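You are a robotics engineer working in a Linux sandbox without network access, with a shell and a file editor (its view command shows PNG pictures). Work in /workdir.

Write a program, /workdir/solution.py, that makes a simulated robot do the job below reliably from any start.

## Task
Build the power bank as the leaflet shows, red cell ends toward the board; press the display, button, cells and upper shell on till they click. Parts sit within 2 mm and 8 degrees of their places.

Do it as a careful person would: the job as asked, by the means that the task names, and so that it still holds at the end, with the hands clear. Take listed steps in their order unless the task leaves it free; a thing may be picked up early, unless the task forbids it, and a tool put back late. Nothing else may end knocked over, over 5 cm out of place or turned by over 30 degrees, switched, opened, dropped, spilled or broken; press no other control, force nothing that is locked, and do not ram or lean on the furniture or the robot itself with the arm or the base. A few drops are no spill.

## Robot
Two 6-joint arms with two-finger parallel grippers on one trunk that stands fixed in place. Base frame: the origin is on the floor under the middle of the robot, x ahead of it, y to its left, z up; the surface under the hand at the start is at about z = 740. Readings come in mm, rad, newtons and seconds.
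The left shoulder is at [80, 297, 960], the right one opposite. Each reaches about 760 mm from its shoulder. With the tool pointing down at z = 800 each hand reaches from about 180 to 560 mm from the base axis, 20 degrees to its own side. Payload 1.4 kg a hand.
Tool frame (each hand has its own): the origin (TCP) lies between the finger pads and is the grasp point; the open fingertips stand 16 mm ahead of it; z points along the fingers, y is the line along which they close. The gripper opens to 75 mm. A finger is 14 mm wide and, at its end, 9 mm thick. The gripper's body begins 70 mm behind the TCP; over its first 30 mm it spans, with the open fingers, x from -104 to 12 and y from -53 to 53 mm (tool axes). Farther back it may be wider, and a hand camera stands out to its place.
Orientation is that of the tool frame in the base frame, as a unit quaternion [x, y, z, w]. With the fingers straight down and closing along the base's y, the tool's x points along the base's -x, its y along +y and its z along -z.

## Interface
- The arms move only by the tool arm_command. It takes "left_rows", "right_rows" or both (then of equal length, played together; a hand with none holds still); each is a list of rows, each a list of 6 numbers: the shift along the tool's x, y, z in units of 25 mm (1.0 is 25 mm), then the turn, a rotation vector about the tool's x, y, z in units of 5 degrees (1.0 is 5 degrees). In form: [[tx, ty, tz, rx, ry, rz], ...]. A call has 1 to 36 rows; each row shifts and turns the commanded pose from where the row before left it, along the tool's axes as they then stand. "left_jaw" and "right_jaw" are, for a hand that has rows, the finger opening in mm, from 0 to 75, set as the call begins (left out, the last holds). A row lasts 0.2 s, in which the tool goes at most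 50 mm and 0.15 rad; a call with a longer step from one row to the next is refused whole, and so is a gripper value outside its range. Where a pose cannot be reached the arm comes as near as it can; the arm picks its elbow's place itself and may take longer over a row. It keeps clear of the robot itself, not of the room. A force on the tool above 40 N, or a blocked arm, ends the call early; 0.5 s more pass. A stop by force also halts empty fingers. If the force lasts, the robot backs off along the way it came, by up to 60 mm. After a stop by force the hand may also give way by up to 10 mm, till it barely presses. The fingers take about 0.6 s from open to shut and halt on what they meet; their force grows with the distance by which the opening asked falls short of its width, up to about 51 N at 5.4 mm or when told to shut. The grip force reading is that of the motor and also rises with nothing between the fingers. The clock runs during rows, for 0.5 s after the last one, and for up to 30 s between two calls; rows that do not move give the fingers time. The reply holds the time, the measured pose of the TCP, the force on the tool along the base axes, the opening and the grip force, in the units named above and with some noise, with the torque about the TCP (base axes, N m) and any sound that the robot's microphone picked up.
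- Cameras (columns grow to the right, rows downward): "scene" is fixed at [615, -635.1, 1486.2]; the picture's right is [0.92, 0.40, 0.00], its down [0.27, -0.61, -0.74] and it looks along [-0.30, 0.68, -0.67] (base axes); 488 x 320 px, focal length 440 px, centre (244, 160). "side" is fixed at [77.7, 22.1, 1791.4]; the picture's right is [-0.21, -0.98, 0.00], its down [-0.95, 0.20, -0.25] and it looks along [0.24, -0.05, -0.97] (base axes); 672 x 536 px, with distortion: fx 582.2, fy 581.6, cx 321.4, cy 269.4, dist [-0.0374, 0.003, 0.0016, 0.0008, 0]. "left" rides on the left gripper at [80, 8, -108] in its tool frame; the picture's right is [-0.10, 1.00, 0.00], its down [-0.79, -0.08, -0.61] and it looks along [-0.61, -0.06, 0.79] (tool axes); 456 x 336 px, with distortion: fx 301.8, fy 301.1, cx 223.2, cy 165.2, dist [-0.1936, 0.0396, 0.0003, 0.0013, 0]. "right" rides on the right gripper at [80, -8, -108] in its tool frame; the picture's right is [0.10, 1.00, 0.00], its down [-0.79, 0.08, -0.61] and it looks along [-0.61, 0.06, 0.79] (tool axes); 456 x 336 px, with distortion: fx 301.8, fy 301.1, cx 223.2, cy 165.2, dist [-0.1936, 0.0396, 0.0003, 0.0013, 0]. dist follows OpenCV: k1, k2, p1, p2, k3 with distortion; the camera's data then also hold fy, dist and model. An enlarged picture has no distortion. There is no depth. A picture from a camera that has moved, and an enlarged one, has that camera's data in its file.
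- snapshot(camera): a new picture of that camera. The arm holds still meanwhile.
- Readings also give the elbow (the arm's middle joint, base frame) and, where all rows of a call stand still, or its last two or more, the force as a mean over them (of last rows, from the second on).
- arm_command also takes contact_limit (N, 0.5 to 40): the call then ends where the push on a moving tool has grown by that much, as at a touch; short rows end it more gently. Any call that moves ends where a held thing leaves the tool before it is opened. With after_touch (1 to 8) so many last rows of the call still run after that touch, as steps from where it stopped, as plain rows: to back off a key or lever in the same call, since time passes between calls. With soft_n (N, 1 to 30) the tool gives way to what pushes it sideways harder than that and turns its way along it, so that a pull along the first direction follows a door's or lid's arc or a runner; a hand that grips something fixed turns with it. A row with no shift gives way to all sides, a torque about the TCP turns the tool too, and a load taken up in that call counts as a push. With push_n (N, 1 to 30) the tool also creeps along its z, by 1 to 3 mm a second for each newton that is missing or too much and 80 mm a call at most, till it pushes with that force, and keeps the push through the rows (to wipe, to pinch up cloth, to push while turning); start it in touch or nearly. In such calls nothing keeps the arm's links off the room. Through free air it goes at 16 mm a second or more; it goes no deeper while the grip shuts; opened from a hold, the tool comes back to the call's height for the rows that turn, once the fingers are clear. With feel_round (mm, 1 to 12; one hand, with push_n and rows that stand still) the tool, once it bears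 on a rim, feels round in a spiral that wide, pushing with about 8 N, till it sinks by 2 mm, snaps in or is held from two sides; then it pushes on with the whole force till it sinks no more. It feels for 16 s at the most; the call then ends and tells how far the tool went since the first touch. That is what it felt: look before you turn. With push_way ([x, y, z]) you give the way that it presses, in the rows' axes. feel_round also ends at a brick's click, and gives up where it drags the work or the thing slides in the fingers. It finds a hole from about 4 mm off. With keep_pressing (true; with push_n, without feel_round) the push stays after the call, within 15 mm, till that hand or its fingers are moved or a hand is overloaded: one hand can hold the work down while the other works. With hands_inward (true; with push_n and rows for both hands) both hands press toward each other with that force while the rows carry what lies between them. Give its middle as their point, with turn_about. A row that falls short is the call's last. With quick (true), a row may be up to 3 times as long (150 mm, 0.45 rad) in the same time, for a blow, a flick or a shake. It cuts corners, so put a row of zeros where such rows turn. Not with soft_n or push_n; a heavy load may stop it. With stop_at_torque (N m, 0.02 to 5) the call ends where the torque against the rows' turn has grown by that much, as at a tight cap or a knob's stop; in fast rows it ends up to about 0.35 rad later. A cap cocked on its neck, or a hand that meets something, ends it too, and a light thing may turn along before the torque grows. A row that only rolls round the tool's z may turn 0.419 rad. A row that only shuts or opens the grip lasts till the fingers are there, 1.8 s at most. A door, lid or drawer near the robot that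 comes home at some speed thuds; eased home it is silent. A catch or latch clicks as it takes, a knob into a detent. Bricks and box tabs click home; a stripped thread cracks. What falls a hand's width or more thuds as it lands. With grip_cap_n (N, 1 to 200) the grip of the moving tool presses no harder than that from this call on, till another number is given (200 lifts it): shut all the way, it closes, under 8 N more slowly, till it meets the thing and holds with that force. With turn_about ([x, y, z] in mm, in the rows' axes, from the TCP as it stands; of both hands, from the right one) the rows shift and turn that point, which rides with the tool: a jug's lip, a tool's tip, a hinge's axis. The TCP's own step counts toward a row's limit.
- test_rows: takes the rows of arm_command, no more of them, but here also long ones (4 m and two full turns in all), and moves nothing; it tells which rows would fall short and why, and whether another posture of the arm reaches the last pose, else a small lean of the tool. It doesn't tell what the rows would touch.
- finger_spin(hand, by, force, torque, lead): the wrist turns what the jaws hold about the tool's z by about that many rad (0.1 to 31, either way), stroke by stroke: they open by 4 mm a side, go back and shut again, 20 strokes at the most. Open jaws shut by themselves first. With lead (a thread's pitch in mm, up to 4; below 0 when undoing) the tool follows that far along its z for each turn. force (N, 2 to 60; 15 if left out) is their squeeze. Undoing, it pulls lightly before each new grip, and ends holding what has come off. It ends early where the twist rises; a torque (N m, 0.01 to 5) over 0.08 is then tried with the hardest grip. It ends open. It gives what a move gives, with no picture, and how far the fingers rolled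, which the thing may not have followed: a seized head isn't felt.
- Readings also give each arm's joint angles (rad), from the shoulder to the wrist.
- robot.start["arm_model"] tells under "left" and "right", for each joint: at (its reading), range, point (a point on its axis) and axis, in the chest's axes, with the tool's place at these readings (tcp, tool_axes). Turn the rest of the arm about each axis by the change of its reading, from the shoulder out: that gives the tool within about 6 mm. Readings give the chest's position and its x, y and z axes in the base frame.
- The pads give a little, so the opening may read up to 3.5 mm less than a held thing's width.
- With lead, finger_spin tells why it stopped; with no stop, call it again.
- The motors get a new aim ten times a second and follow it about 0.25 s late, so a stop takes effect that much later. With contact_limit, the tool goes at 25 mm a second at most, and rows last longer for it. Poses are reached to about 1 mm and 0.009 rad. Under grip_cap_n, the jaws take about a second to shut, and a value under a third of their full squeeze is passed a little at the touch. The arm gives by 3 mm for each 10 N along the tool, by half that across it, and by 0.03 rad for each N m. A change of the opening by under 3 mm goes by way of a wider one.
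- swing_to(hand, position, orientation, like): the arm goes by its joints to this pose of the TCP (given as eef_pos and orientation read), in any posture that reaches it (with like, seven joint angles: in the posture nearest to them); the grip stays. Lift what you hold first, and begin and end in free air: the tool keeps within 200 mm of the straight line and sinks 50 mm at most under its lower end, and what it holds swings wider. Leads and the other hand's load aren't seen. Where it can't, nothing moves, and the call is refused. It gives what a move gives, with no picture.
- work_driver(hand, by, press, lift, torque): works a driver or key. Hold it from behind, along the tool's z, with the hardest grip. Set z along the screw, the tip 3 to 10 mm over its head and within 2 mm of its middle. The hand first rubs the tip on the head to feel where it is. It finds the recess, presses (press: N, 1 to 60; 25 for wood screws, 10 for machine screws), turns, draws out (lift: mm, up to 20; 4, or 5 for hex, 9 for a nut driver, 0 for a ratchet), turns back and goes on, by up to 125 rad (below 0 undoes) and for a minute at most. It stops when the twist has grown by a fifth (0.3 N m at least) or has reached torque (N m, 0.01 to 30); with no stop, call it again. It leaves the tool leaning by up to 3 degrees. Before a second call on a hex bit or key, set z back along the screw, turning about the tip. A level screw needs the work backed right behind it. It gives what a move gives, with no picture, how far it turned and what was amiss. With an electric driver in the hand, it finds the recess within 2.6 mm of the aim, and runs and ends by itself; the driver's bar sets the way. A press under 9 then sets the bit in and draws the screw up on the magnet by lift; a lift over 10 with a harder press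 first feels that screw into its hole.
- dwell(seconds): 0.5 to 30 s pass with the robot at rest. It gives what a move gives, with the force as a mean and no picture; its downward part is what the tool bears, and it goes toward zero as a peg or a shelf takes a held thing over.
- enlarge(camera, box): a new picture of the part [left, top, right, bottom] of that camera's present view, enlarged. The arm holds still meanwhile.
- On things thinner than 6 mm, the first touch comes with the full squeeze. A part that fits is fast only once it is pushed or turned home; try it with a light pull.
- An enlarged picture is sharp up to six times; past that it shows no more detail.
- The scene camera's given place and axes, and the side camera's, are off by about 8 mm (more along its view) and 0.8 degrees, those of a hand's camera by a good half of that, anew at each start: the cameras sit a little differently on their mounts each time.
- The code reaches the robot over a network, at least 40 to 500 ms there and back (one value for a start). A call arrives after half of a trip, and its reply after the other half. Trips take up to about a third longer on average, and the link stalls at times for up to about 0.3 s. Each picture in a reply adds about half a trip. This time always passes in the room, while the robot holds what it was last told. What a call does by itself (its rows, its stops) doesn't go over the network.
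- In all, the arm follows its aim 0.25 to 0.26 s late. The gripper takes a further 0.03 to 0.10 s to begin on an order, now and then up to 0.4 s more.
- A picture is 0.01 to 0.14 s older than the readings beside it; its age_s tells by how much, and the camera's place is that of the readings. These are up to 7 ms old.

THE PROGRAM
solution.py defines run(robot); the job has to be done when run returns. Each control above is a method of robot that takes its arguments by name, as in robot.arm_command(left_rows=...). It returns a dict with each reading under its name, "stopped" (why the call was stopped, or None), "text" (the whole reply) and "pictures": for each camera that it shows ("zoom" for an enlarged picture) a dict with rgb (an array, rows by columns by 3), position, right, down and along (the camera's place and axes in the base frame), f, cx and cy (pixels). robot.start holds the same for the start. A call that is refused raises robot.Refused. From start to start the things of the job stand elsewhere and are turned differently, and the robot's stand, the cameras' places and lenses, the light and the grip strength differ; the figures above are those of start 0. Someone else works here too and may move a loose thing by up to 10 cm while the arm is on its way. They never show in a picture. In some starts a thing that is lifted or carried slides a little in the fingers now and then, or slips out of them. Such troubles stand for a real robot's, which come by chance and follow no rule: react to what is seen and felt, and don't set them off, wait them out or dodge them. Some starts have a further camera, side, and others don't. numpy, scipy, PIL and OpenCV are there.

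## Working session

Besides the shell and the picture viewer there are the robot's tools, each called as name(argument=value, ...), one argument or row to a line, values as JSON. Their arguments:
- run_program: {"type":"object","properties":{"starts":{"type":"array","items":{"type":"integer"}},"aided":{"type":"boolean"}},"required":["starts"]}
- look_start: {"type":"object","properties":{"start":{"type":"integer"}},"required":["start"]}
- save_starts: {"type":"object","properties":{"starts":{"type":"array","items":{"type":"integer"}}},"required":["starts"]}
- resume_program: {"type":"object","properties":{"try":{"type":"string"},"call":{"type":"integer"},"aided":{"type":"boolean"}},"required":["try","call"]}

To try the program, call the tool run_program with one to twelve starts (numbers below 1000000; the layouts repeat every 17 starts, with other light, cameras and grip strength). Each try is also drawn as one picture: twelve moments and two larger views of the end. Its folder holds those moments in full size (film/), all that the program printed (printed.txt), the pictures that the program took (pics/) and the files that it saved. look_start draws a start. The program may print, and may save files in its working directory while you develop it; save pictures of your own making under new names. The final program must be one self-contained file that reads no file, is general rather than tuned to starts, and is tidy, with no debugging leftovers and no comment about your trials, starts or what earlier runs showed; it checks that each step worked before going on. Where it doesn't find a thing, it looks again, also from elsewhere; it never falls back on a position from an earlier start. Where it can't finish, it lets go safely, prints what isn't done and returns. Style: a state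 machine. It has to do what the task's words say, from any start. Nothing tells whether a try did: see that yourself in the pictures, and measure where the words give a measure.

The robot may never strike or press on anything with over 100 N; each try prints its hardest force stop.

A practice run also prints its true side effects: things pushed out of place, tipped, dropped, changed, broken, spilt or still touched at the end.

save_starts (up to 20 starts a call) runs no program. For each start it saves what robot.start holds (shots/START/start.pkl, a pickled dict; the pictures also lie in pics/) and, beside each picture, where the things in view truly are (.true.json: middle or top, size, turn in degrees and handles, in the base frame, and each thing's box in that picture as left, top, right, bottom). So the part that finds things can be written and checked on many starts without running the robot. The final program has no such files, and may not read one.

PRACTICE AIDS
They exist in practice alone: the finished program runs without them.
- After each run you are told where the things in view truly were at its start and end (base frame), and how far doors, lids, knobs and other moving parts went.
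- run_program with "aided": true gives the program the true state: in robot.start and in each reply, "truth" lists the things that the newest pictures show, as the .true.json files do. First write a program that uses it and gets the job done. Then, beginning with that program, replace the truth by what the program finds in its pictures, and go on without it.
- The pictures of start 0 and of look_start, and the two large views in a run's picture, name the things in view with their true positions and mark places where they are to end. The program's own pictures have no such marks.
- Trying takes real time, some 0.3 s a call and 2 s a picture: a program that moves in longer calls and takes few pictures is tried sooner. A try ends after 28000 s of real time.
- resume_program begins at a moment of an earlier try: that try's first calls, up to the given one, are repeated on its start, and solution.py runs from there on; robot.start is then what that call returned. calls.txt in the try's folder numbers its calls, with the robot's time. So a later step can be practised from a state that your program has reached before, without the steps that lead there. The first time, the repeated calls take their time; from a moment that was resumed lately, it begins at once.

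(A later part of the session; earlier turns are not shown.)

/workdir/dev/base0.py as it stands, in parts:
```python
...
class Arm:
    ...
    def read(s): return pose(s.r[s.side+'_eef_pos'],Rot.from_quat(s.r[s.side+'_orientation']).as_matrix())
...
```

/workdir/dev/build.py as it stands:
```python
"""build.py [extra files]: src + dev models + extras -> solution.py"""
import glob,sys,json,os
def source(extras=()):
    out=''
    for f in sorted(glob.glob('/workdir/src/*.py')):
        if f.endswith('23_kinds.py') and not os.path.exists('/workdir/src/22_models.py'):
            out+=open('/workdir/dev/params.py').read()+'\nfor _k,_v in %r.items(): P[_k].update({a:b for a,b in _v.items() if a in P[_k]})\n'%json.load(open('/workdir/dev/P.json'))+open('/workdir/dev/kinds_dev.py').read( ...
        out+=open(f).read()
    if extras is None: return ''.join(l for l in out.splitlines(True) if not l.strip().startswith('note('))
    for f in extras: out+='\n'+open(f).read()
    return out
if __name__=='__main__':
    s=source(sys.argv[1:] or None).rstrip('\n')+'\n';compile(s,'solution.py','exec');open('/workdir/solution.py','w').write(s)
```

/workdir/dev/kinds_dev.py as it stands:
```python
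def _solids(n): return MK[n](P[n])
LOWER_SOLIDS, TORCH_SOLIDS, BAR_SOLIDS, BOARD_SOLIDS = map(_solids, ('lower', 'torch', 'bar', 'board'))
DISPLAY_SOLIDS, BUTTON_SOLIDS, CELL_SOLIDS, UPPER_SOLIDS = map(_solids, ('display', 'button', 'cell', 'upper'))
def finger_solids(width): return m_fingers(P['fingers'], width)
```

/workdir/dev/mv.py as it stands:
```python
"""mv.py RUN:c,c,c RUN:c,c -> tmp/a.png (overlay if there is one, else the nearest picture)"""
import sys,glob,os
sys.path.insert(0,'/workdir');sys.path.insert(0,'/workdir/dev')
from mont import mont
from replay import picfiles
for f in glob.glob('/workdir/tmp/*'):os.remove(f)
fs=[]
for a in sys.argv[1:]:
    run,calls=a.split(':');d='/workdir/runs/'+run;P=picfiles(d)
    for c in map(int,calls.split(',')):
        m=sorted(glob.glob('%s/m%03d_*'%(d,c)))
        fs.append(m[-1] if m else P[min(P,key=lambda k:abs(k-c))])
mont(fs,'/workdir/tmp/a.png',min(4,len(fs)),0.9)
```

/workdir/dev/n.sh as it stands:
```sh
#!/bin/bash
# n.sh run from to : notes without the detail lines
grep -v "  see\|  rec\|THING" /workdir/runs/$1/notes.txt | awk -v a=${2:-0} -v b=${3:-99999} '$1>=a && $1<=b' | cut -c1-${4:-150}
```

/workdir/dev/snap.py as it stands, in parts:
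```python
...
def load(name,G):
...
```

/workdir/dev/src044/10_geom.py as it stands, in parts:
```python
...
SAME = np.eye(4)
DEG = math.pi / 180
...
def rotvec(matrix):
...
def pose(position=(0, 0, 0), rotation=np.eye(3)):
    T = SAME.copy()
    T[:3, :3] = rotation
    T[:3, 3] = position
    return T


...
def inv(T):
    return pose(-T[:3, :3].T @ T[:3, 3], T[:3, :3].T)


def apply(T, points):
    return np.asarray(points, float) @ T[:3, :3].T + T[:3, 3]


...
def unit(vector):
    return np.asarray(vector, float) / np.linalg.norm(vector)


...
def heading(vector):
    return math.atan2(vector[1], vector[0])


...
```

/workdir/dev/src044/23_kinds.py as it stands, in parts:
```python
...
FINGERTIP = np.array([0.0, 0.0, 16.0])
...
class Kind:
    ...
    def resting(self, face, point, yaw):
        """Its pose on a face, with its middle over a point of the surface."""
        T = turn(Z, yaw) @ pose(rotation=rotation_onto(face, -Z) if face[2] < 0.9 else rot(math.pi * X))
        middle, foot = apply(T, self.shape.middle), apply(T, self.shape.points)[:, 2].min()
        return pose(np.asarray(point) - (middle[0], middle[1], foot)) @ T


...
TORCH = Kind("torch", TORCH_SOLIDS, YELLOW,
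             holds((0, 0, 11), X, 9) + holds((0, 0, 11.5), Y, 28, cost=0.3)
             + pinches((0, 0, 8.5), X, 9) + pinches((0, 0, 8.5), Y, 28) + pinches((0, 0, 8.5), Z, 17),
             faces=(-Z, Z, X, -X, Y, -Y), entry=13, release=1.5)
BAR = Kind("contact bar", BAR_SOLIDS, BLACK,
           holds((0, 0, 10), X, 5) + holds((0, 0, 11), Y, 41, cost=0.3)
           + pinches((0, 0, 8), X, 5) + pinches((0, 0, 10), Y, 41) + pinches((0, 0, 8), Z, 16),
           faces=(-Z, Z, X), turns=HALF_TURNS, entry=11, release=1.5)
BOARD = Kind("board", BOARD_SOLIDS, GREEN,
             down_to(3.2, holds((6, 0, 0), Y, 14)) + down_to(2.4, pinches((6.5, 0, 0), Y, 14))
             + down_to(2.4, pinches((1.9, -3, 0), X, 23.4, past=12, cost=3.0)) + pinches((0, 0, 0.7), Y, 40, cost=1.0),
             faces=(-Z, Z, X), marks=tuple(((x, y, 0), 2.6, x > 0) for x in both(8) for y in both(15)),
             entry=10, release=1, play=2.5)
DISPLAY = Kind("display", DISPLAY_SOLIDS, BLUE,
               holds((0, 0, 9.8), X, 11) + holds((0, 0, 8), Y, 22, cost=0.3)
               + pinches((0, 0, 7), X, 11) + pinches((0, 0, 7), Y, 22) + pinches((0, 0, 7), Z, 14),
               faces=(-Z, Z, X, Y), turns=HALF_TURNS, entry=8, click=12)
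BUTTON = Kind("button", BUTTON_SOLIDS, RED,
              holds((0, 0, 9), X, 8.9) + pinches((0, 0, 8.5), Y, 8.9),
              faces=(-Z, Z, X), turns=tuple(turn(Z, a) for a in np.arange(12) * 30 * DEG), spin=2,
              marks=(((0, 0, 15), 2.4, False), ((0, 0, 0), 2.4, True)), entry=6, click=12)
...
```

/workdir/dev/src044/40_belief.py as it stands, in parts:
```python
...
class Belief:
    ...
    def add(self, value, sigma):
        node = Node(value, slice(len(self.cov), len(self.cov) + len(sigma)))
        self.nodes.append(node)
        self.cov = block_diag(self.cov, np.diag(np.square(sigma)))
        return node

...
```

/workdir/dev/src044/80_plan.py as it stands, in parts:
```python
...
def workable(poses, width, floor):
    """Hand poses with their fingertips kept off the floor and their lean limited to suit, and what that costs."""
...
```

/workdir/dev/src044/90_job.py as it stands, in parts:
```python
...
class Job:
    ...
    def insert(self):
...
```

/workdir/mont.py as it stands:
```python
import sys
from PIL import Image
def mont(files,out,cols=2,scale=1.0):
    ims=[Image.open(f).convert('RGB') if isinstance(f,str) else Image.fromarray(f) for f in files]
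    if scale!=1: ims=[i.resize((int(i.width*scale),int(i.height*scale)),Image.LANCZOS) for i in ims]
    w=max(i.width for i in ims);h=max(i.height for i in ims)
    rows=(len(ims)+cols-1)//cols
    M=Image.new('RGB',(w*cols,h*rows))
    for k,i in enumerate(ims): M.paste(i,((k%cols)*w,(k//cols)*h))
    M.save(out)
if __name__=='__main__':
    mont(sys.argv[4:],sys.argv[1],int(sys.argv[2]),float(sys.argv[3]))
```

```bash
cd /workdir; cat > tmp/t.py <<'E'
import sys,pickle,numpy as np
sys.path.insert(0,'/workdir/dev')
import build
exec(build.source(None))
for run,c0 in (('045_start245',373),('045_start245',431),('045_start245',752),('045_start245',812),('032_start187',218),('037_start221',188),('040_start236',279),('045_start249',232),('040_start232',180)):
    log=pickle.load(open('runs/%s/log.pkl'%run,'rb'));start,rep=pickle.load(open('runs/%s/replies.pkl'%run,'rb'))
    e=[e for e in log if e['call']<c0-3 and e['ok']][-1];side=e['side']
    H,T=e['hand'],e['T']
    print(run,c0,side,'call',e['call'],'hand',H[:3,3].round(),'lean %.1f yaw %.0f'%(np.arctan2(-H[2,0],-H[2,2])/DEG,heading(H[:3,1])/DEG),'bar up in hand-forward: %.1f'%(np.arcsin(T[:3,2]@unit(np.cross(H[:3,1],Z)))/DEG),'tips in bar',apply(inv(T)@H,FINGERTIP).round(1))
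    fw=unit(np.cross(H[:3,1],Z));p0=None
    for c in range(e['call'],c0):
        n,k,r=rep[c]
        if n!='arm_command': continue
        P=pose(r[side+'_eef_pos'],Rotation.from_quat(r[side+'_orientation']).as_matrix());tip=apply(P,FINGERTIP)
        if p0 is None:p0=tip
        print('    ',c+1,'rows',len(k[side+'_rows']),'jaw',k.get(side+'_jaw'),'fw %.1f side %.1f z %.1f lean %.1f'%((tip-p0)@fw,(tip-p0)@H[:3,1],tip[2]-p0[2],np.arctan2(-P[2,0],-P[2,2])/DEG),r[side+'_force'],r[side+'_width'])
E
python3 tmp/t.py
```

```text
045_start245 373 left call 366 hand [314.  -1. 799.] lean 52.5 yaw 0 bar up in hand-forward: 11.3 tips in bar [-1.8 -0.   7.9]
     367 rows 28 jaw None fw 0.0 side 0.0 z 0.0 lean 54.1 [-0.2, 0.4, -0.5] 39.9
     368 rows 10 jaw None fw 1.0 side 2.5 z -13.0 lean 54.2 [-2.9, 1.7, 0.4] 39.9
     369 rows 5 jaw None fw 1.7 side 4.8 z -13.1 lean 54.3 [-1.9, 1.4, 1.7] 39.9
     370 rows 1 jaw 52.9 fw 1.6 side 5.2 z -13.4 lean 54.1 [-2.3, 1.0, 1.2] 52.5
     371 rows 11 jaw None fw 2.4 side 3.3 z 10.7 lean 53.9 [2.7, -1.6, -2.4] 52.5
     372 rows 1 jaw 75.0 fw 2.6 side 3.4 z 10.7 lean 54.0 [2.8, -0.4, -0.2] 74.6
045_start245 431 left call 423 hand [317.  -3. 801.] lean 52.3 yaw -0 bar up in hand-forward: 11.8 tips in bar [-1.9 -0.   8.2]
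     424 rows 28 jaw None fw 0.0 side 0.0 z 0.0 lean 53.9 [0.0, 0.4, 1.1] 39.7
     425 rows 10 jaw None fw -1.9 side -1.3 z -12.0 lean 53.9 [0.0, -1.0, -1.3] 39.7
     426 rows 5 jaw None fw 1.2 side -1.1 z -12.4 lean 53.9 [0.9, 0.3, 0.6] 39.7
     427 rows 5 jaw None fw 0.7 side -0.4 z -13.7 lean 54.3 [-1.7, 0.2, 1.4] 39.7
     428 rows 1 jaw 52.7 fw 0.7 side 0.2 z -12.4 lean 54.2 [-0.6, -0.1, 2.6] 52.4
     429 rows 11 jaw None fw 1.0 side -0.4 z 10.7 lean 54.3 [3.2, -1.4, -0.7] 52.4
     430 rows 1 jaw 75.0 fw 1.2 side -0.9 z 10.8 lean 54.3 [2.3, -1.1, -0.6] 74.8
045_start245 752 left call 740 hand [314.  -2. 795.] lean 51.9 yaw -0 bar up in hand-forward: 12.0 tips in bar [-1.4 -0.   7.2]
     741 rows 28 jaw None fw 0.0 side 0.0 z 0.0 lean 53.7 [-0.6, 1.9, -2.1] 39.7
     742 rows 9 jaw None fw -1.5 side -0.5 z -10.7 lean 53.6 [0.7, 0.2, -2.0] 39.7
     743 rows 6 jaw None fw -2.8 side 1.7 z -11.1 lean 53.8 [-1.4, 0.9, 0.5] 39.7
     744 rows 5 jaw None fw -1.8 side 1.6 z -11.1 lean 54.0 [2.3, -1.1, -1.1] 39.7
     745 rows 5 jaw None fw -1.9 side 1.8 z -11.4 lean 54.0 [-1.9, 0.4, 2.9] 39.7
     746 rows 5 jaw None fw -0.0 side 0.7 z -10.8 lean 54.1 [1.8, -1.0, -0.1] 39.7
     747 rows 5 jaw None fw 0.0 side 2.2 z -12.1 lean 54.5 [-0.3, 1.2, 2.2] 39.7
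     748 rows 1 jaw 52.7 fw 0.0 side 2.4 z -11.8 lean 54.5 [-0.2, 0.1, 0.3] 52.4
     749 rows 11 jaw None fw -1.1 side -1.8 z 6.7 lean 53.6 [-2.6, 1.7, -1.7] 52.4
     750 rows 6 jaw None fw -2.6 side -0.3 z 15.5 lean 53.7 [4.0, -3.8, -6.7] 52.4
     751 rows 1 jaw 75.0 fw -2.7 side -0.6 z 14.7 lean 53.5 [2.0, -1.1, -3.6] 74.5
045_start245 812 left call 803 hand [315.  -1. 800.] lean 52.5 yaw -0 bar up in hand-forward: 11.9 tips in bar [-2.4 -0.   8.9]
     804 rows 28 jaw None fw 0.0 side 0.0 z 0.0 lean 54.2 [-1.3, 1.1, -0.6] 39.8
     805 rows 10 jaw None fw -0.9 side -1.1 z -11.9 lean 54.0 [-1.0, 1.4, -2.4] 39.8
     806 rows 6 jaw None fw 1.4 side 1.2 z -13.2 lean 54.5 [-0.3, 2.3, 3.6] 39.8
     807 rows 5 jaw None fw 2.7 side 1.7 z -13.5 lean 55.0 [-1.1, 1.4, 3.3] 39.8
     808 rows 5 jaw None fw 3.9 side 1.2 z -14.5 lean 55.1 [-1.6, 1.3, 3.3] 39.8
     809 rows 1 jaw 52.8 fw 2.0 side -1.2 z -15.0 lean 54.3 [-0.3, 0.7, -2.3] 52.6
     810 rows 11 jaw None fw 1.5 side -0.1 z 4.3 lean 54.5 [0.0, 0.6, -4.1] 52.6
     811 rows 1 jaw 75.0 fw 0.6 side -0.3 z 3.5 lean 54.5 [-0.6, 0.2, -2.0] 74.5
032_start187 218 left call 207 hand [ 364. -116.  806.] lean 53.5 yaw 1 bar up in hand-forward: 9.1 tips in bar [-3.   0.  10.3]
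     208 rows 28 jaw None fw 0.0 side 0.0 z 0.0 lean 57.0 [-2.3, 1.5, 0.3] 39.4
     209 rows 9 jaw None fw -0.3 side -0.8 z -8.9 lean 57.0 [-1.7, 1.4, 0.1] 39.4
     210 rows 6 jaw None fw 0.9 side 0.5 z -9.4 lean 57.2 [-1.2, 1.1, 1.6] 39.4
     211 rows 6 jaw None fw 4.2 side -0.4 z -10.0 lean 57.9 [-1.8, 1.9, 2.9] 39.4
     212 rows 6 jaw None fw 4.7 side 1.2 z -10.3 lean 58.3 [-2.2, 2.5, 4.2] 39.4
     213 rows 5 jaw None fw 6.2 side 3.2 z -9.3 lean 58.6 [-2.4, 2.0, 4.0] 39.4
     214 rows 1 jaw 52.4 fw 5.4 side 2.3 z -11.9 lean 58.5 [-1.0, 1.1, 2.8] 52.7
     215 rows 11 jaw None fw 2.5 side -1.7 z -0.6 lean 57.2 [3.2, -2.0, -1.8] 52.7
     216 rows 8 jaw None fw 0.8 side -2.8 z 12.1 lean 57.1 [-1.4, 1.2, -1.4] 52.7
     217 rows 1 jaw 75.0 fw -0.0 side -1.2 z 11.1 lean 57.1 [0.7, -1.3, -1.1] 74.6
037_start221 188 left call 179 hand [353. -78. 800.] lean 52.2 yaw 59 bar up in hand-forward: 11.8 tips in bar [-2.6  0.1  5. ]
     180 rows 28 jaw None fw 0.0 side 0.0 z 0.0 lean 57.0 [0.2, -2.2, -1.3] 39.6
     181 rows 9 jaw None fw 0.9 side -2.7 z -8.2 lean 57.1 [0.5, -1.4, 1.2] 39.6
     182 rows 6 jaw None fw 2.4 side -2.5 z -8.7 lean 58.1 [-0.9, -0.1, 1.9] 39.6
     183 rows 6 jaw None fw 5.1 side -2.8 z -9.3 lean 58.7 [-1.8, 1.8, 4.7] 39.6
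     184 rows 1 jaw 52.6 fw 6.1 side -6.0 z -9.4 lean 58.8 [-1.4, 1.4, 5.0] 52.4
     185 rows 12 jaw None fw -0.9 side -1.7 z 6.3 lean 57.0 [1.0, -3.1, -0.5] 52.4
     186 rows 7 jaw None fw -2.0 side -0.9 z 17.7 lean 56.7 [0.5, -2.1, 0.0] 52.4
     187 rows 1 jaw 75.0 fw -2.1 side -1.2 z 17.8 lean 56.7 [0.3, -1.4, 0.3] 74.6
040_start236 279 left call 271 hand [386.  82. 804.] lean 52.7 yaw 30 bar up in hand-forward: 11.9 tips in bar [-2.7  0.1  7.5]
     272 rows 28 jaw None fw 0.0 side 0.0 z 0.0 lean 54.6 [-1.9, 1.0, -0.9] 39.8
     273 rows 10 jaw None fw -1.2 side 0.7 z -15.6 lean 54.3 [0.8, -0.3, -2.2] 39.8
     274 rows 5 jaw None fw 2.3 side 2.8 z -16.2 lean 54.6 [-1.0, -1.2, 1.2] 39.8
     275 rows 5 jaw None fw 2.8 side 2.9 z -16.3 lean 55.4 [1.6, -1.4, 2.3] 39.8
     276 rows 1 jaw 52.8 fw 2.7 side 2.6 z -16.5 lean 55.4 [-0.3, 0.2, 2.8] 52.7
     277 rows 11 jaw None fw -1.8 side 0.0 z 4.6 lean 54.8 [2.2, -1.9, 0.9] 52.7
     278 rows 1 jaw 75.0 fw -1.9 side 0.2 z 4.6 lean 54.8 [0.3, -1.3, -0.3] 74.4
045_start249 232 right call 223 hand [372.  65. 788.] lean 51.7 yaw 60 bar up in hand-forward: 0.2 tips in bar [ 6.9 -0.1  7.3]
     224 rows 28 jaw None fw 0.0 side 0.0 z 0.0 lean 51.7 [0.2, -2.8, 0.3] 40.0
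     225 rows 9 jaw None fw 0.5 side -1.0 z -8.0 lean 51.8 [-2.1, -5.6, 2.5] 40.0
     226 rows 7 jaw None fw 0.2 side 0.7 z -9.0 lean 52.0 [-2.0, -3.2, 2.6] 40.0
     227 rows 7 jaw None fw 2.2 side 0.9 z -8.5 lean 52.7 [-0.8, -0.5, 3.9] 40.0
     228 rows 1 jaw 53.0 fw 0.7 side 1.1 z -5.6 lean 52.3 [0.9, 6.1, -2.0] 52.7
     229 rows 11 jaw None fw 2.1 side -2.7 z 2.8 lean 52.3 [1.8, 5.9, -0.8] 52.7
     230 rows 9 jaw None fw 2.8 side -3.7 z 22.2 lean 52.1 [0.5, 5.0, -1.9] 52.7
     231 rows 1 jaw 75.0 fw 3.0 side -3.9 z 22.0 lean 52.2 [0.3, 2.6, -0.9] 74.8
040_start232 180 right call 171 hand [370.  62. 789.] lean 51.6 yaw 60 bar up in hand-forward: 1.2 tips in bar [ 6.1 -0.1 11.5]
     172 rows 28 jaw None fw 0.0 side 0.0 z 0.0 lean 52.0 [0.1, 0.3, -1.0] 39.7
     173 rows 8 jaw None fw -0.8 side 0.1 z -8.4 lean 52.2 [1.8, 4.4, 0.2] 39.7
     174 rows 7 jaw None fw -0.8 side 1.1 z -8.6 lean 52.4 [-4.1, -9.3, 2.1] 39.7
     175 rows 6 jaw None fw -0.2 side 0.5 z -8.7 lean 52.4 [-1.3, -7.1, 3.7] 39.7
     176 rows 1 jaw 52.7 fw -1.5 side 1.6 z -6.1 lean 52.6 [1.4, 4.3, -2.2] 52.7
     177 rows 10 jaw None fw 0.2 side -2.3 z 2.7 lean 52.5 [0.2, 1.1, -0.6] 52.7
     178 rows 9 jaw None fw 1.4 side -0.9 z 19.5 lean 52.5 [-1.5, -3.7, -1.2] 52.7
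     179 rows 1 jaw 75.0 fw 1.8 side -0.9 z 19.6 lean 52.5 [-0.6, -2.7, -1.5] 75.0
```

```bash
cd /workdir; cat > tmp/t.py <<'E'
import sys,pickle,numpy as np
sys.path.insert(0,'/workdir/dev')
import build
exec(build.source(None))
for kind in (BAR,TORCH,DISPLAY,BUTTON,BOARD):
  print(kind.name,kind.shape.low,kind.shape.high)
  for f0 in kind.faces[1:]:
   for f1 in kind.faces:
    if f1 is f0 or abs(f0@f1)>.5: continue
    seen=set()
    for n,g in enumerate(kind.grasps):
      for A in kind.turns[:2]:
        for B in kind.turns[:2] if f1 is not kind.faces[0] else (SAME,):
          T0=kind.resting(f0,(400,0,740),0)@A;T1=kind.resting(f1,(400,0,740),0)@B
          if B is not SAME: continue
          H0,c0=workable((T0@g.G)[None],g.width,740.);H1,c1=workable((T1@g.G)[None],g.width,740.)
          if not np.isfinite(c0+c1): continue
          G=inv(T0)@H0[0];H2,c2=workable((T1@G)[None],g.width,740.)
          tilt=np.linalg.norm(rotvec(inv(H2[0])@T1@G))/DEG
          lean=lambda H:np.arctan2(-H[2,0],-H[2,2])/DEG
          key=(round(lean(H0[0])),round(lean(H2[0])),round(tilt),g.width)
          if key in seen: continue
          seen.add(key)
          print('  ',f0.astype(int),'->',f1.astype(int),'grasp',n,'w',g.width,'pick lean %.0f place lean %.0f tilt %.1f cost %.2f %.2f %.2f'%(lean(H0[0]),lean(H2[0]),tilt,c0[0],c1[0],c2[0]))
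E
python3 tmp/t.py; grep -n "BAR_SOLIDS" -A4 src/22_models.py
```

```text
contact bar [ -2.53 -20.48   0.  ] [ 2.53 20.48 16.08]
   [0 0 1] -> [1 0 0] grasp 88 w 41 pick lean -25 place lean 52 tilt 12.6 cost 0.31 1.30 1.55
   [0 0 1] -> [1 0 0] grasp 93 w 41 pick lean 52 place lean -25 tilt 12.6 cost 0.71 0.90 1.32
   [1 0 0] -> [ 0  0 -1] grasp 64 w 41 pick lean 52 place lean -29 tilt 8.9 cost 1.30 0.05 0.46
   [1 0 0] -> [ 0  0 -1] grasp 69 w 41 pick lean -25 place lean 53 tilt 11.8 cost 0.90 0.37 0.62
   [1 0 0] -> [0 0 1] grasp 76 w 41 pick lean -25 place lean 52 tilt 12.6 cost 0.90 0.71 0.95
   [1 0 0] -> [0 0 1] grasp 81 w 41 pick lean 52 place lean -25 tilt 12.6 cost 1.30 0.31 0.73
torch [ -4.53 -13.99   0.  ] [ 4.48 13.99 17.13]
   [0 0 1] -> [1 0 0] grasp 88 w 28 pick lean -28 place lean 52 tilt 10.3 cost 0.13 0.97 1.10
   [0 0 1] -> [1 0 0] grasp 93 w 28 pick lean 52 place lean -25 tilt 12.3 cost 0.40 0.58 0.98
   [0 0 1] -> [-1  0  0] grasp 76 w 28 pick lean 52 place lean -25 tilt 12.3 cost 0.40 0.57 0.97
   [0 0 1] -> [-1  0  0] grasp 81 w 28 pick lean -28 place lean 52 tilt 10.3 cost 0.13 0.96 1.09
   [0 0 1] -> [0 1 0] grasp 28 w 9 pick lean 52 place lean -33 tilt 4.3 cost 0.40 0.00 0.23
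   [0 0 1] -> [0 1 0] grasp 30 w 9 pick lean 45 place lean -34 tilt 11.3 cost 0.00 0.59 0.59
   [0 0 1] -> [0 1 0] grasp 33 w 9 pick lean -28 place lean 54 tilt 8.0 cost 0.13 0.29 0.42
   [0 0 1] -> [ 0 -1  0] grasp 40 w 9 pick lean -28 place lean 54 tilt 8.0 cost 0.13 0.29 0.42
   [0 0 1] -> [ 0 -1  0] grasp 43 w 9 pick lean 45 place lean -34 tilt 11.3 cost 0.00 0.59 0.59
   [0 0 1] -> [ 0 -1  0] grasp 45 w 9 pick lean 52 place lean -33 tilt 4.3 cost 0.40 0.00 0.23
   [1 0 0] -> [ 0  0 -1] grasp 100 w 28 pick lean -25 place lean 52 tilt 12.4 cost 0.58 0.40 0.65
   [1 0 0] -> [ 0  0 -1] grasp 105 w 28 pick lean 52 place lean -27 tilt 10.5 cost 0.97 0.14 0.55
   [1 0 0] -> [0 0 1] grasp 88 w 28 pick lean 52 place lean -28 tilt 10.3 cost 0.97 0.13 0.54
   [1 0 0] -> [0 0 1] grasp 93 w 28 pick lean -25 place lean 52 tilt 12.3 cost 0.58 0.40 0.65
   [1 0 0] -> [0 1 0] grasp 112 w 17 pick lean -25 place lean 54 tilt 10.3 cost 0.58 0.29 0.54
   [1 0 0] -> [0 1 0] grasp 115 w 17 pick lean 45 place lean -34 tilt 11.3 cost 0.57 0.59 0.59
   [1 0 0] -> [0 1 0] grasp 117 w 17 pick lean 52 place lean -33 tilt 4.6 cost 0.97 0.00 0.24
   [1 0 0] -> [ 0 -1  0] grasp 148 w 17 pick lean 52 place lean -33 tilt 4.6 cost 0.97 0.00 0.24
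   [1 0 0] -> [ 0 -1  0] grasp 150 w 17 pick lean 45 place lean -34 tilt 11.3 cost 0.57 0.59 0.59
   [1 0 0] -> [ 0 -1  0] grasp 153 w 17 pick lean -25 place lean 54 tilt 10.3 cost 0.58 0.29 0.54
   [-1  0  0] -> [ 0  0 -1] grasp 64 w 28 pick lean 52 place lean -27 tilt 10.5 cost 0.96 0.14 0.55
   [-1  0  0] -> [ 0  0 -1] grasp 69 w 28 pick lean -25 place lean 52 tilt 12.4 cost 0.57 0.40 0.65
   [-1  0  0] -> [0 0 1] grasp 76 w 28 pick lean -25 place lean 52 tilt 12.3 cost 0.57 0.40 0.65
   [-1  0  0] -> [0 0 1] grasp 81 w 28 pick lean 52 place lean -28 tilt 10.3 cost 0.96 0.13 0.54
   [-1  0  0] -> [0 1 0] grasp 124 w 17 pick lean 52 place lean -33 tilt 4.6 cost 0.96 0.00 0.24
   [-1  0  0] -> [0 1 0] grasp 126 w 17 pick lean 45 place lean -34 tilt 11.3 cost 0.56 0.59 0.59
   [-1  0  0] -> [0 1 0] grasp 129 w 17 pick lean -25 place lean 54 tilt 10.3 cost 0.57 0.29 0.54
   [-1  0  0] -> [ 0 -1  0] grasp 136 w 17 pick lean -25 place lean 54 tilt 10.3 cost 0.57 0.29 0.54
   [-1  0  0] -> [ 0 -1  0] grasp 139 w 17 pick lean 45 place lean -34 tilt 11.3 cost 0.56 0.59 0.59
   [-1  0  0] -> [ 0 -1  0] grasp 141 w 17 pick lean 52 place lean -33 tilt 4.6 cost 0.96 0.00 0.24
   [0 1 0] -> [ 0  0 -1] grasp 16 w 9 pick lean 54 place lean -27 tilt 8.1 cost 0.29 0.14 0.43
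   [0 1 0] -> [ 0  0 -1] grasp 19 w 9 pick lean -34 place lean 52 tilt 4.1 cost 0.59 0.00 0.22
   [0 1 0] -> [ 0  0 -1] grasp 21 w 9 pick lean -30 place lean 52 tilt 7.6 cost 0.00 0.40 0.40
   [0 1 0] -> [0 0 1] grasp 28 w 9 pick lean -30 place lean 52 tilt 7.6 cost 0.00 0.40 0.40
   [0 1 0] -> [0 0 1] grasp 30 w 9 pick lean -34 place lean 52 tilt 4.1 cost 0.59 0.00 0.21
   [0 1 0] -> [0 0 1] grasp 33 w 9 pick lean 54 place lean -28 tilt 8.0 cost 0.29 0.13 0.42
   [0 1 0] -> [1 0 0] grasp 112 w 17 pick lean 54 place lean -25 tilt 10.3 cost 0.29 0.58 0.87
   [0 1 0] -> [1 0 0] grasp 115 w 17 pick lean -34 place lean 52 tilt 4.1 cost 0.59 0.57 0.88
   [0 1 0] -> [1 0 0] grasp 117 w 17 pick lean -30 place lean 52 tilt 7.9 cost 0.00 0.97 0.97
   [0 1 0] -> [-1  0  0] grasp 124 w 17 pick lean -30 place lean 52 tilt 7.9 cost 0.00 0.96 0.96
   [0 1 0] -> [-1  0  0] grasp 126 w 17 pick lean -34 place lean 52 tilt 4.1 cost 0.59 0.56 0.87
   [0 1 0] -> [-1  0  0] grasp 129 w 17 pick lean 54 place lean -25 tilt 10.3 cost 0.29 0.57 0.86
   [ 0 -1  0] -> [ 0  0 -1] grasp 52 w 9 pick lean -30 place lean 52 tilt 7.6 cost 0.00 0.40 0.40
   [ 0 -1  0] -> [ 0  0 -1] grasp 54 w 9 pick lean -34 place lean 52 tilt 4.1 cost 0.59 0.00 0.22
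   [ 0 -1  0] -> [ 0  0 -1] grasp 57 w 9 pick lean 54 place lean -27 tilt 8.1 cost 0.29 0.14 0.43
   [ 0 -1  0] -> [0 0 1] grasp 40 w 9 pick lean 54 place lean -28 tilt 8.0 cost 0.29 0.13 0.42
   [ 0 -1  0] -> [0 0 1] grasp 43 w 9 pick lean -34 place lean 52 tilt 4.1 cost 0.59 0.00 0.21
   [ 0 -1  0] -> [0 0 1] grasp 45 w 9 pick lean -30 place lean 52 tilt 7.6 cost 0.00 0.40 0.40
   [ 0 -1  0] -> [1 0 0] grasp 148 w 17 pick lean -30 place lean 52 tilt 7.9 cost 0.00 0.97 0.97
   [ 0 -1  0] -> [1 0 0] grasp 150 w 17 pick lean -34 place lean 52 tilt 4.1 cost 0.59 0.57 0.88
   [ 0 -1  0] -> [1 0 0] grasp 153 w 17 pick lean 54 place lean -25 tilt 10.3 cost 0.29 0.58 0.87
   [ 0 -1  0] -> [-1  0  0] grasp 136 w 17 pick lean 54 place lean -25 tilt 10.3 cost 0.29 0.57 0.86
   [ 0 -1  0] -> [-1  0  0] grasp 139 w 17 pick lean -34 place lean 52 tilt 4.1 cost 0.59 0.56 0.87
   [ 0 -1  0] -> [-1  0  0] grasp 141 w 17 pick lean -30 place lean 52 tilt 7.9 cost 0.00 0.96 0.96
display [ -5.49 -10.94   0.  ] [ 5.49 10.94 14.23]
   [0 0 1] -> [1 0 0] grasp 88 w 22 pick lean -26 place lean 52 tilt 11.8 cost 0.21 0.80 1.01
   [0 0 1] -> [1 0 0] grasp 93 w 22 pick lean 52 place lean -25 tilt 12.6 cost 0.51 0.41 0.82
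   [0 0 1] -> [0 1 0] grasp 28 w 11 pick lean 52 place lean -30 tilt 7.9 cost 0.51 0.00 0.41
   [0 0 1] -> [0 1 0] grasp 33 w 11 pick lean -26 place lean 53 tilt 10.6 cost 0.21 0.35 0.56
   [1 0 0] -> [ 0  0 -1] grasp 64 w 22 pick lean 52 place lean -26 tilt 12.1 cost 0.80 0.22 0.63
   [1 0 0] -> [ 0  0 -1] grasp 69 w 22 pick lean -25 place lean 52 tilt 12.6 cost 0.41 0.55 0.80
   [1 0 0] -> [0 0 1] grasp 76 w 22 pick lean -25 place lean 52 tilt 12.6 cost 0.41 0.51 0.76
   [1 0 0] -> [0 0 1] grasp 81 w 22 pick lean 52 place lean -26 tilt 11.8 cost 0.80 0.21 0.62
   [1 0 0] -> [0 1 0] grasp 112 w 14 pick lean -25 place lean 53 tilt 11.4 cost 0.41 0.35 0.60
   [1 0 0] -> [0 1 0] grasp 117 w 14 pick lean 52 place lean -30 tilt 7.9 cost 0.80 0.00 0.41
   [0 1 0] -> [ 0  0 -1] grasp 16 w 11 pick lean 53 place lean -26 tilt 10.9 cost 0.35 0.22 0.57
   [0 1 0] -> [ 0  0 -1] grasp 21 w 11 pick lean -30 place lean 52 tilt 7.9 cost 0.00 0.55 0.55
   [0 1 0] -> [0 0 1] grasp 28 w 11 pick lean -30 place lean 52 tilt 7.9 cost 0.00 0.51 0.51
   [0 1 0] -> [0 0 1] grasp 33 w 11 pick lean 53 place lean -26 tilt 10.6 cost 0.35 0.21 0.56
   [0 1 0] -> [1 0 0] grasp 112 w 14 pick lean 53 place lean -25 tilt 11.4 cost 0.35 0.41 0.76
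   [0 1 0] -> [1 0 0] grasp 117 w 14 pick lean -30 place lean 52 tilt 7.9 cost 0.00 0.80 0.80
button [-4.41208221 -4.41208221  0.        ] [ 4.41208221  4.41208221 15.05      ]
   [1 0 0] -> [ 0  0 -1] grasp 46 w 8.9 pick lean -25 place lean 52 tilt 12.4 cost 0.59 0.40 0.65
   [1 0 0] -> [ 0  0 -1] grasp 51 w 8.9 pick lean 52 place lean -27 tilt 10.5 cost 0.98 0.14 0.55
board [-13.57 -19.94   0.  ] [13.65 19.94  8.17]
   [0 0 1] -> [1 0 0] grasp 62 w 40 pick lean -26 place lean 54 tilt 9.3 cost 0.19 0.30 0.49
   [0 0 1] -> [1 0 0] grasp 65 w 40 pick lean 45 place lean -33 tilt 11.6 cost 0.07 0.61 0.61
   [0 0 1] -> [1 0 0] grasp 67 w 40 pick lean 52 place lean -33 tilt 5.0 cost 0.47 0.00 0.26
   [1 0 0] -> [ 0  0 -1] grasp 17 w 14 pick lean 52 place lean -27 tilt 10.5 cost 0.53 0.14 0.55
   [1 0 0] -> [0 0 1] grasp 62 w 40 pick lean 54 place lean -26 tilt 9.3 cost 0.30 0.19 0.49
   [1 0 0] -> [0 0 1] grasp 65 w 40 pick lean -33 place lean 52 tilt 4.5 cost 0.61 0.07 0.40
   [1 0 0] -> [0 0 1] grasp 67 w 40 pick lean -30 place lean 52 tilt 7.9 cost 0.00 0.47 0.47
56:BAR_SOLIDS = [rounded(BLACK, both(2.5), both(20.48), (0, 16.05), 0.3),
57-              *(box(METAL, both(2.53), (s * 5.17, s * 17.31), (2.92, 16.08)) for s in (-1, 1))]
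58-BOARD_SOLIDS = [box(GREEN, both(13.57), both(19.94), (0, 1.38)),
59-                box(METAL, (0.08, 13.6), both(6.96), (1.38, 8.17)),
60-                roofed(BLACK, both(2.55, -7.22), both(8, -6.94), (1.38, 5.25), both(1.82, -7.22), both(7.28, -6.94), 1.06),
```

```bash
cd /workdir; cat > tmp/t.py <<'E'
import glob,re,collections,numpy as np
rows=[]
for d in sorted(glob.glob('runs/0[34]*_start*')):
    if d[5:8]<'032' or d[5:8] in('041','042','043','044'): continue
    try: L=open(d+'/notes.txt').read().splitlines()
    except: continue
    dn=None
    for l in L:
        w=l.split()
        if len(w)<2: continue
        if w[1]=='MOVE': dn=None;mv=w[2]+w[-4][0]+w[-3]
        if w[1]=='down': dn=(w[0],list(map(float,re.findall(r'-?\d+\.\d+',l))))
        if w[1]=='INSPECT' and dn:
            e=float(re.findall(r'-?\d+\.\d+|inf',l)[0]);rows.append((np.hypot(*dn[1][1:3]),d[5:],dn[0],mv,dn[1][:4],e,w[-1]));dn=None
rows.sort(reverse=True);print(len(rows))
for r in rows[:22]: print('%.1f'%r[0],*r[1:])
print('bad inspections:')
for r in rows:
    if r[5]>5 and r[6]=='False': print('%.1f'%r[0],*r[1:])
E
python3 tmp/t.py; bash dev/n.sh 045_start245 105 150 170; python3 dev/mv.py 045_start245:134,136,140,145
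```

```text
590
11.4 032_start194 168 torchl11 [1.84, -10.9, -3.3, 8.8] inf False
9.3 045_start245 137 torchl11 [1.94, -9.3, 0.5, 8.2] inf False
4.2 037_start219 171 torchl6 [0.33, -1.7, -3.8, 1.8] 1.25 False
3.9 037_start228 806 upperl3 [1.78, -3.9, -0.5, 1.8] 5.24 False
3.9 040_start214 397 celll0 [0.19, 1.7, -3.5, 4.2] 1.8 False
3.8 045_start242 419 celll1 [-2.17, -1.9, 3.3, 1.8] 1.57 False
3.8 037_start228 939 upperl3 [1.38, -3.6, -1.1, 1.4] 7.46 False
3.7 037_start218 370 cellr1 [0.66, -3.6, 1.0, 10.0] 1.22 False
3.7 045_start246 489 buttonr0 [-0.63, -1.3, -3.5, -0.6] 0.69 True
3.7 037_start222 180 torchr1 [1.28, -2.3, 2.9, 3.0] 0.98 False
3.7 032_start195 689 celll3 [0.49, -3.2, -1.8, 5.8] 1.64 False
3.6 037_start218 144 torchr7 [0.56, -2.3, 2.8, 2.1] 0.49 False
3.6 045_start245 1223 celll3 [-1.16, -3.6, 0.3, 10.8] 0.61 False
3.6 036_start211 138 torchl11 [-0.31, -3.6, -0.2, 5.4] 0.27 False
3.6 040_start234 436 cellr3 [-0.28, -3.5, 0.7, 12.0] 0.76 False
3.5 037_start223 159 torchr9 [0.66, -2.9, 2.0, 3.4] 0.48 False
3.4 037_start228 893 upperl3 [1.44, -3.3, -1.0, 1.5] 7.73 False
3.4 036_start205 383 displayr1 [-0.09, -0.8, 3.3, -0.1] 0.73 True
3.3 045_start247 663 celll1 [0.1, -1.1, -3.1, 4.1] 0.72 False
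3.3 032_start191 396 buttonr1 [0.01, -2.2, 2.4, 0.0] 0.48 True
3.2 032_start194 713 celll3 [-1.26, -2.8, -1.6, 10.6] 0.58 False
3.2 040_start227 513 buttonl0 [0.65, 0.1, -3.2, 0.6] 0.27 True
bad inspections:
11.4 032_start194 168 torchl11 [1.84, -10.9, -3.3, 8.8] inf False
9.3 045_start245 137 torchl11 [1.94, -9.3, 0.5, 8.2] inf False
3.9 037_start228 806 upperl3 [1.78, -3.9, -0.5, 1.8] 5.24 False
3.8 037_start228 939 upperl3 [1.38, -3.6, -1.1, 1.4] 7.46 False
3.4 037_start228 893 upperl3 [1.44, -3.3, -1.0, 1.5] 7.73 False
3.2 036_start211 1304 upperl3 [2.24, -2.7, -1.7, 2.3] 7.13 False
2.5 036_start207 599 upperl1 [3.39, -0.5, -2.5, 3.4] 5.08 False
105 MOVE torch left 11 True 7.48
112 align 0 2.20 [4.1 -0.1 3.3 | 0.2 -0.0 0.2]
114 align 1 0.57 [-0.6 -0.5 -0.8 | 0.1 -0.2 0.1]
117 at grip [0.6 -1.3 1.1 | 0.4 0.1 -0.0]
118 width 27.20
120 in hand [0.2, 0.1, -1.9] [-0.3, 0.3, 0.1] 6.05
126 in hand [0.1, 0.1, -1.9] [-0.3, 0.3, 0.0] 6.15
126 align 0 0.71 [-1.4 0.5 -1.7 | -0.1 0.4 0.2]
128 in hand [0.2, 0.1, -1.9] [-0.3, 0.3, 0.0] 6.08
128 align 1 2.09 [3.8 1.0 3.7 | -0.1 0.3 -0.0]
130 in hand [0.2, 0.1, -1.9] [-0.4, 0.3, 0.0] 5.99
130 align 2 1.79 [0.3 -1.4 -1.6 | 0.1 0.1 0.1]
132 in hand [0.2, 0.1, -1.9] [-0.4, 0.4, 0.0] 6.04
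132 align 3 0.97 [0.0 -1.0 -0.1 | -0.2 -0.0 -0.2]
137 down 1.94 [-9.3 0.5 8.2 | -0.4 1.9 0.2] 2.20 False
138 caught? True [-9.2 0.5 2.2 | -0.3 1.9 0.2] 2.47
143 INSPECT torch inf [0.0 0.0 0.0 | 0.0 0.0 0.0] False
145 MOVE torch left r False 23.49
150 MOVE torch left 88 False 26.24
```

```bash
cd /workdir; cat > tmp/t.py <<'E'
import sys,pickle,numpy as np
sys.path.insert(0,'/workdir/dev')
import build
exec(build.source(None))
for run,c0,side in (('045_start245',137,'left'),('032_start194',168,'left'),('036_start211',138,'left')):
    start,rep=pickle.load(open('runs/%s/replies.pkl'%run,'rb'));p0=None;print(run)
    for c in range(c0-9,c0+2):
        n,k,r=rep[c]
        if n!='arm_command': print('   ',c+1,n);continue
        P=pose(r[side+'_eef_pos'],Rotation.from_quat(r[side+'_orientation']).as_matrix());tip=apply(P,FINGERTIP);fw=unit(np.cross(P[:3,1],Z))
        if p0 is None:p0=tip
        print('    ',c+1,'rows',len(k[side+'_rows']),'jaw',k.get(side+'_jaw'),'fw %.1f side %.1f z %.1f lean %.1f'%((tip-p0)@fw,(tip-p0)@P[:3,1],tip[2]-p0[2],np.arctan2(-P[2,0],-P[2,2])/DEG),r[side+'_force'],r[side+'_width'],tip.round())
E
python3 tmp/t.py; python3 dev/mv.py 045_start245:132,138,143,145
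```

```text
045_start245
     129 rows 28 jaw None fw 0.0 side 0.0 z 0.0 lean 28.9 [-1.6, 0.2, -1.0] 27.2 [523. -18. 782.]
    130 enlarge
     131 rows 28 jaw None fw 1.9 side 2.0 z -1.2 lean 29.2 [2.1, -1.4, -0.2] 27.2 [526. -18. 780.]
    132 enlarge
     133 rows 9 jaw None fw 5.5 side -0.2 z -10.6 lean 29.7 [-7.1, 4.5, 0.0] 27.2 [527. -22. 771.]
     134 rows 7 jaw None fw 7.1 side 1.0 z -11.5 lean 30.1 [-3.3, 1.3, 0.7] 27.2 [529. -22. 770.]
     135 rows 5 jaw None fw 7.3 side 0.7 z -12.2 lean 30.4 [6.8, -4.3, -0.1] 27.2 [529. -22. 769.]
     136 rows 6 jaw None fw 8.8 side -0.3 z -13.0 lean 30.7 [-4.9, 3.3, 0.6] 27.2 [530. -24. 769.]
     137 rows 6 jaw None fw 11.5 side 1.4 z -11.9 lean 31.2 [-4.1, 1.4, 2.2] 27.2 [533. -25. 770.]
    138 enlarge
     139 rows 1 jaw 36.2 fw 11.2 side -0.2 z -12.8 lean 31.2 [-1.0, 0.5, -0.3] 36.1 [532. -26. 769.]
032_start194
     160 rows 28 jaw None fw 0.0 side 0.0 z 0.0 lean 28.3 [-9.7, 6.5, -1.2] 27.3 [524. -19. 780.]
    161 enlarge
     162 rows 10 jaw None fw 2.3 side -0.3 z -9.2 lean 29.1 [-4.2, 1.6, 0.2] 27.3 [525. -20. 771.]
     163 rows 6 jaw None fw 2.6 side 0.2 z -13.6 lean 29.4 [-1.8, 0.6, 1.2] 27.3 [526. -20. 766.]
     164 rows 5 jaw None fw 5.9 side 2.6 z -10.8 lean 29.7 [1.1, -0.6, -0.3] 27.3 [530. -20. 769.]
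     165 rows 5 jaw None fw 9.7 side 1.2 z -11.9 lean 29.9 [6.4, -3.6, 0.6] 27.3 [532. -24. 768.]
     166 rows 5 jaw None fw 11.0 side 1.2 z -13.2 lean 30.3 [-4.8, 3.0, 2.1] 27.3 [533. -25. 767.]
     167 rows 5 jaw None fw 11.0 side 0.4 z -12.1 lean 30.3 [-1.4, 1.3, 3.4] 27.3 [532. -26. 768.]
     168 rows 5 jaw None fw 11.5 side 1.3 z -12.7 lean 30.6 [5.8, -3.3, 2.6] 27.3 [533. -25. 767.]
    169 enlarge
     170 rows 1 jaw 36.3 fw 10.5 side 1.6 z -12.8 lean 30.5 [0.1, -0.1, 2.4] 36.2 [533. -24. 767.]
036_start211
    130 enlarge
     131 rows 28 jaw None fw 0.0 side 0.0 z 0.0 lean 28.9 [-8.5, 5.5, -0.2] 27.2 [525. -19. 781.]
    132 enlarge
     133 rows 28 jaw None fw -0.6 side -0.8 z -2.7 lean 28.7 [2.0, -1.9, -0.1] 27.2 [524. -19. 778.]
    134 enlarge
     135 rows 28 jaw None fw 1.4 side 0.9 z 1.1 lean 28.9 [-7.9, 5.3, 1.0] 27.2 [526. -19. 782.]
    136 enlarge
     137 rows 10 jaw None fw 3.2 side -1.2 z -10.5 lean 29.2 [4.7, -1.6, 0.0] 27.2 [526. -22. 771.]
     138 rows 7 jaw None fw 4.9 side 1.0 z -16.0 lean 29.8 [5.9, -4.3, 3.5] 27.2 [529. -21. 765.]
    139 enlarge
     140 rows 1 jaw 36.2 fw 4.7 side 0.8 z -16.0 lean 29.6 [0.3, -0.3, 2.4] 36.0 [529. -21. 765.]
```

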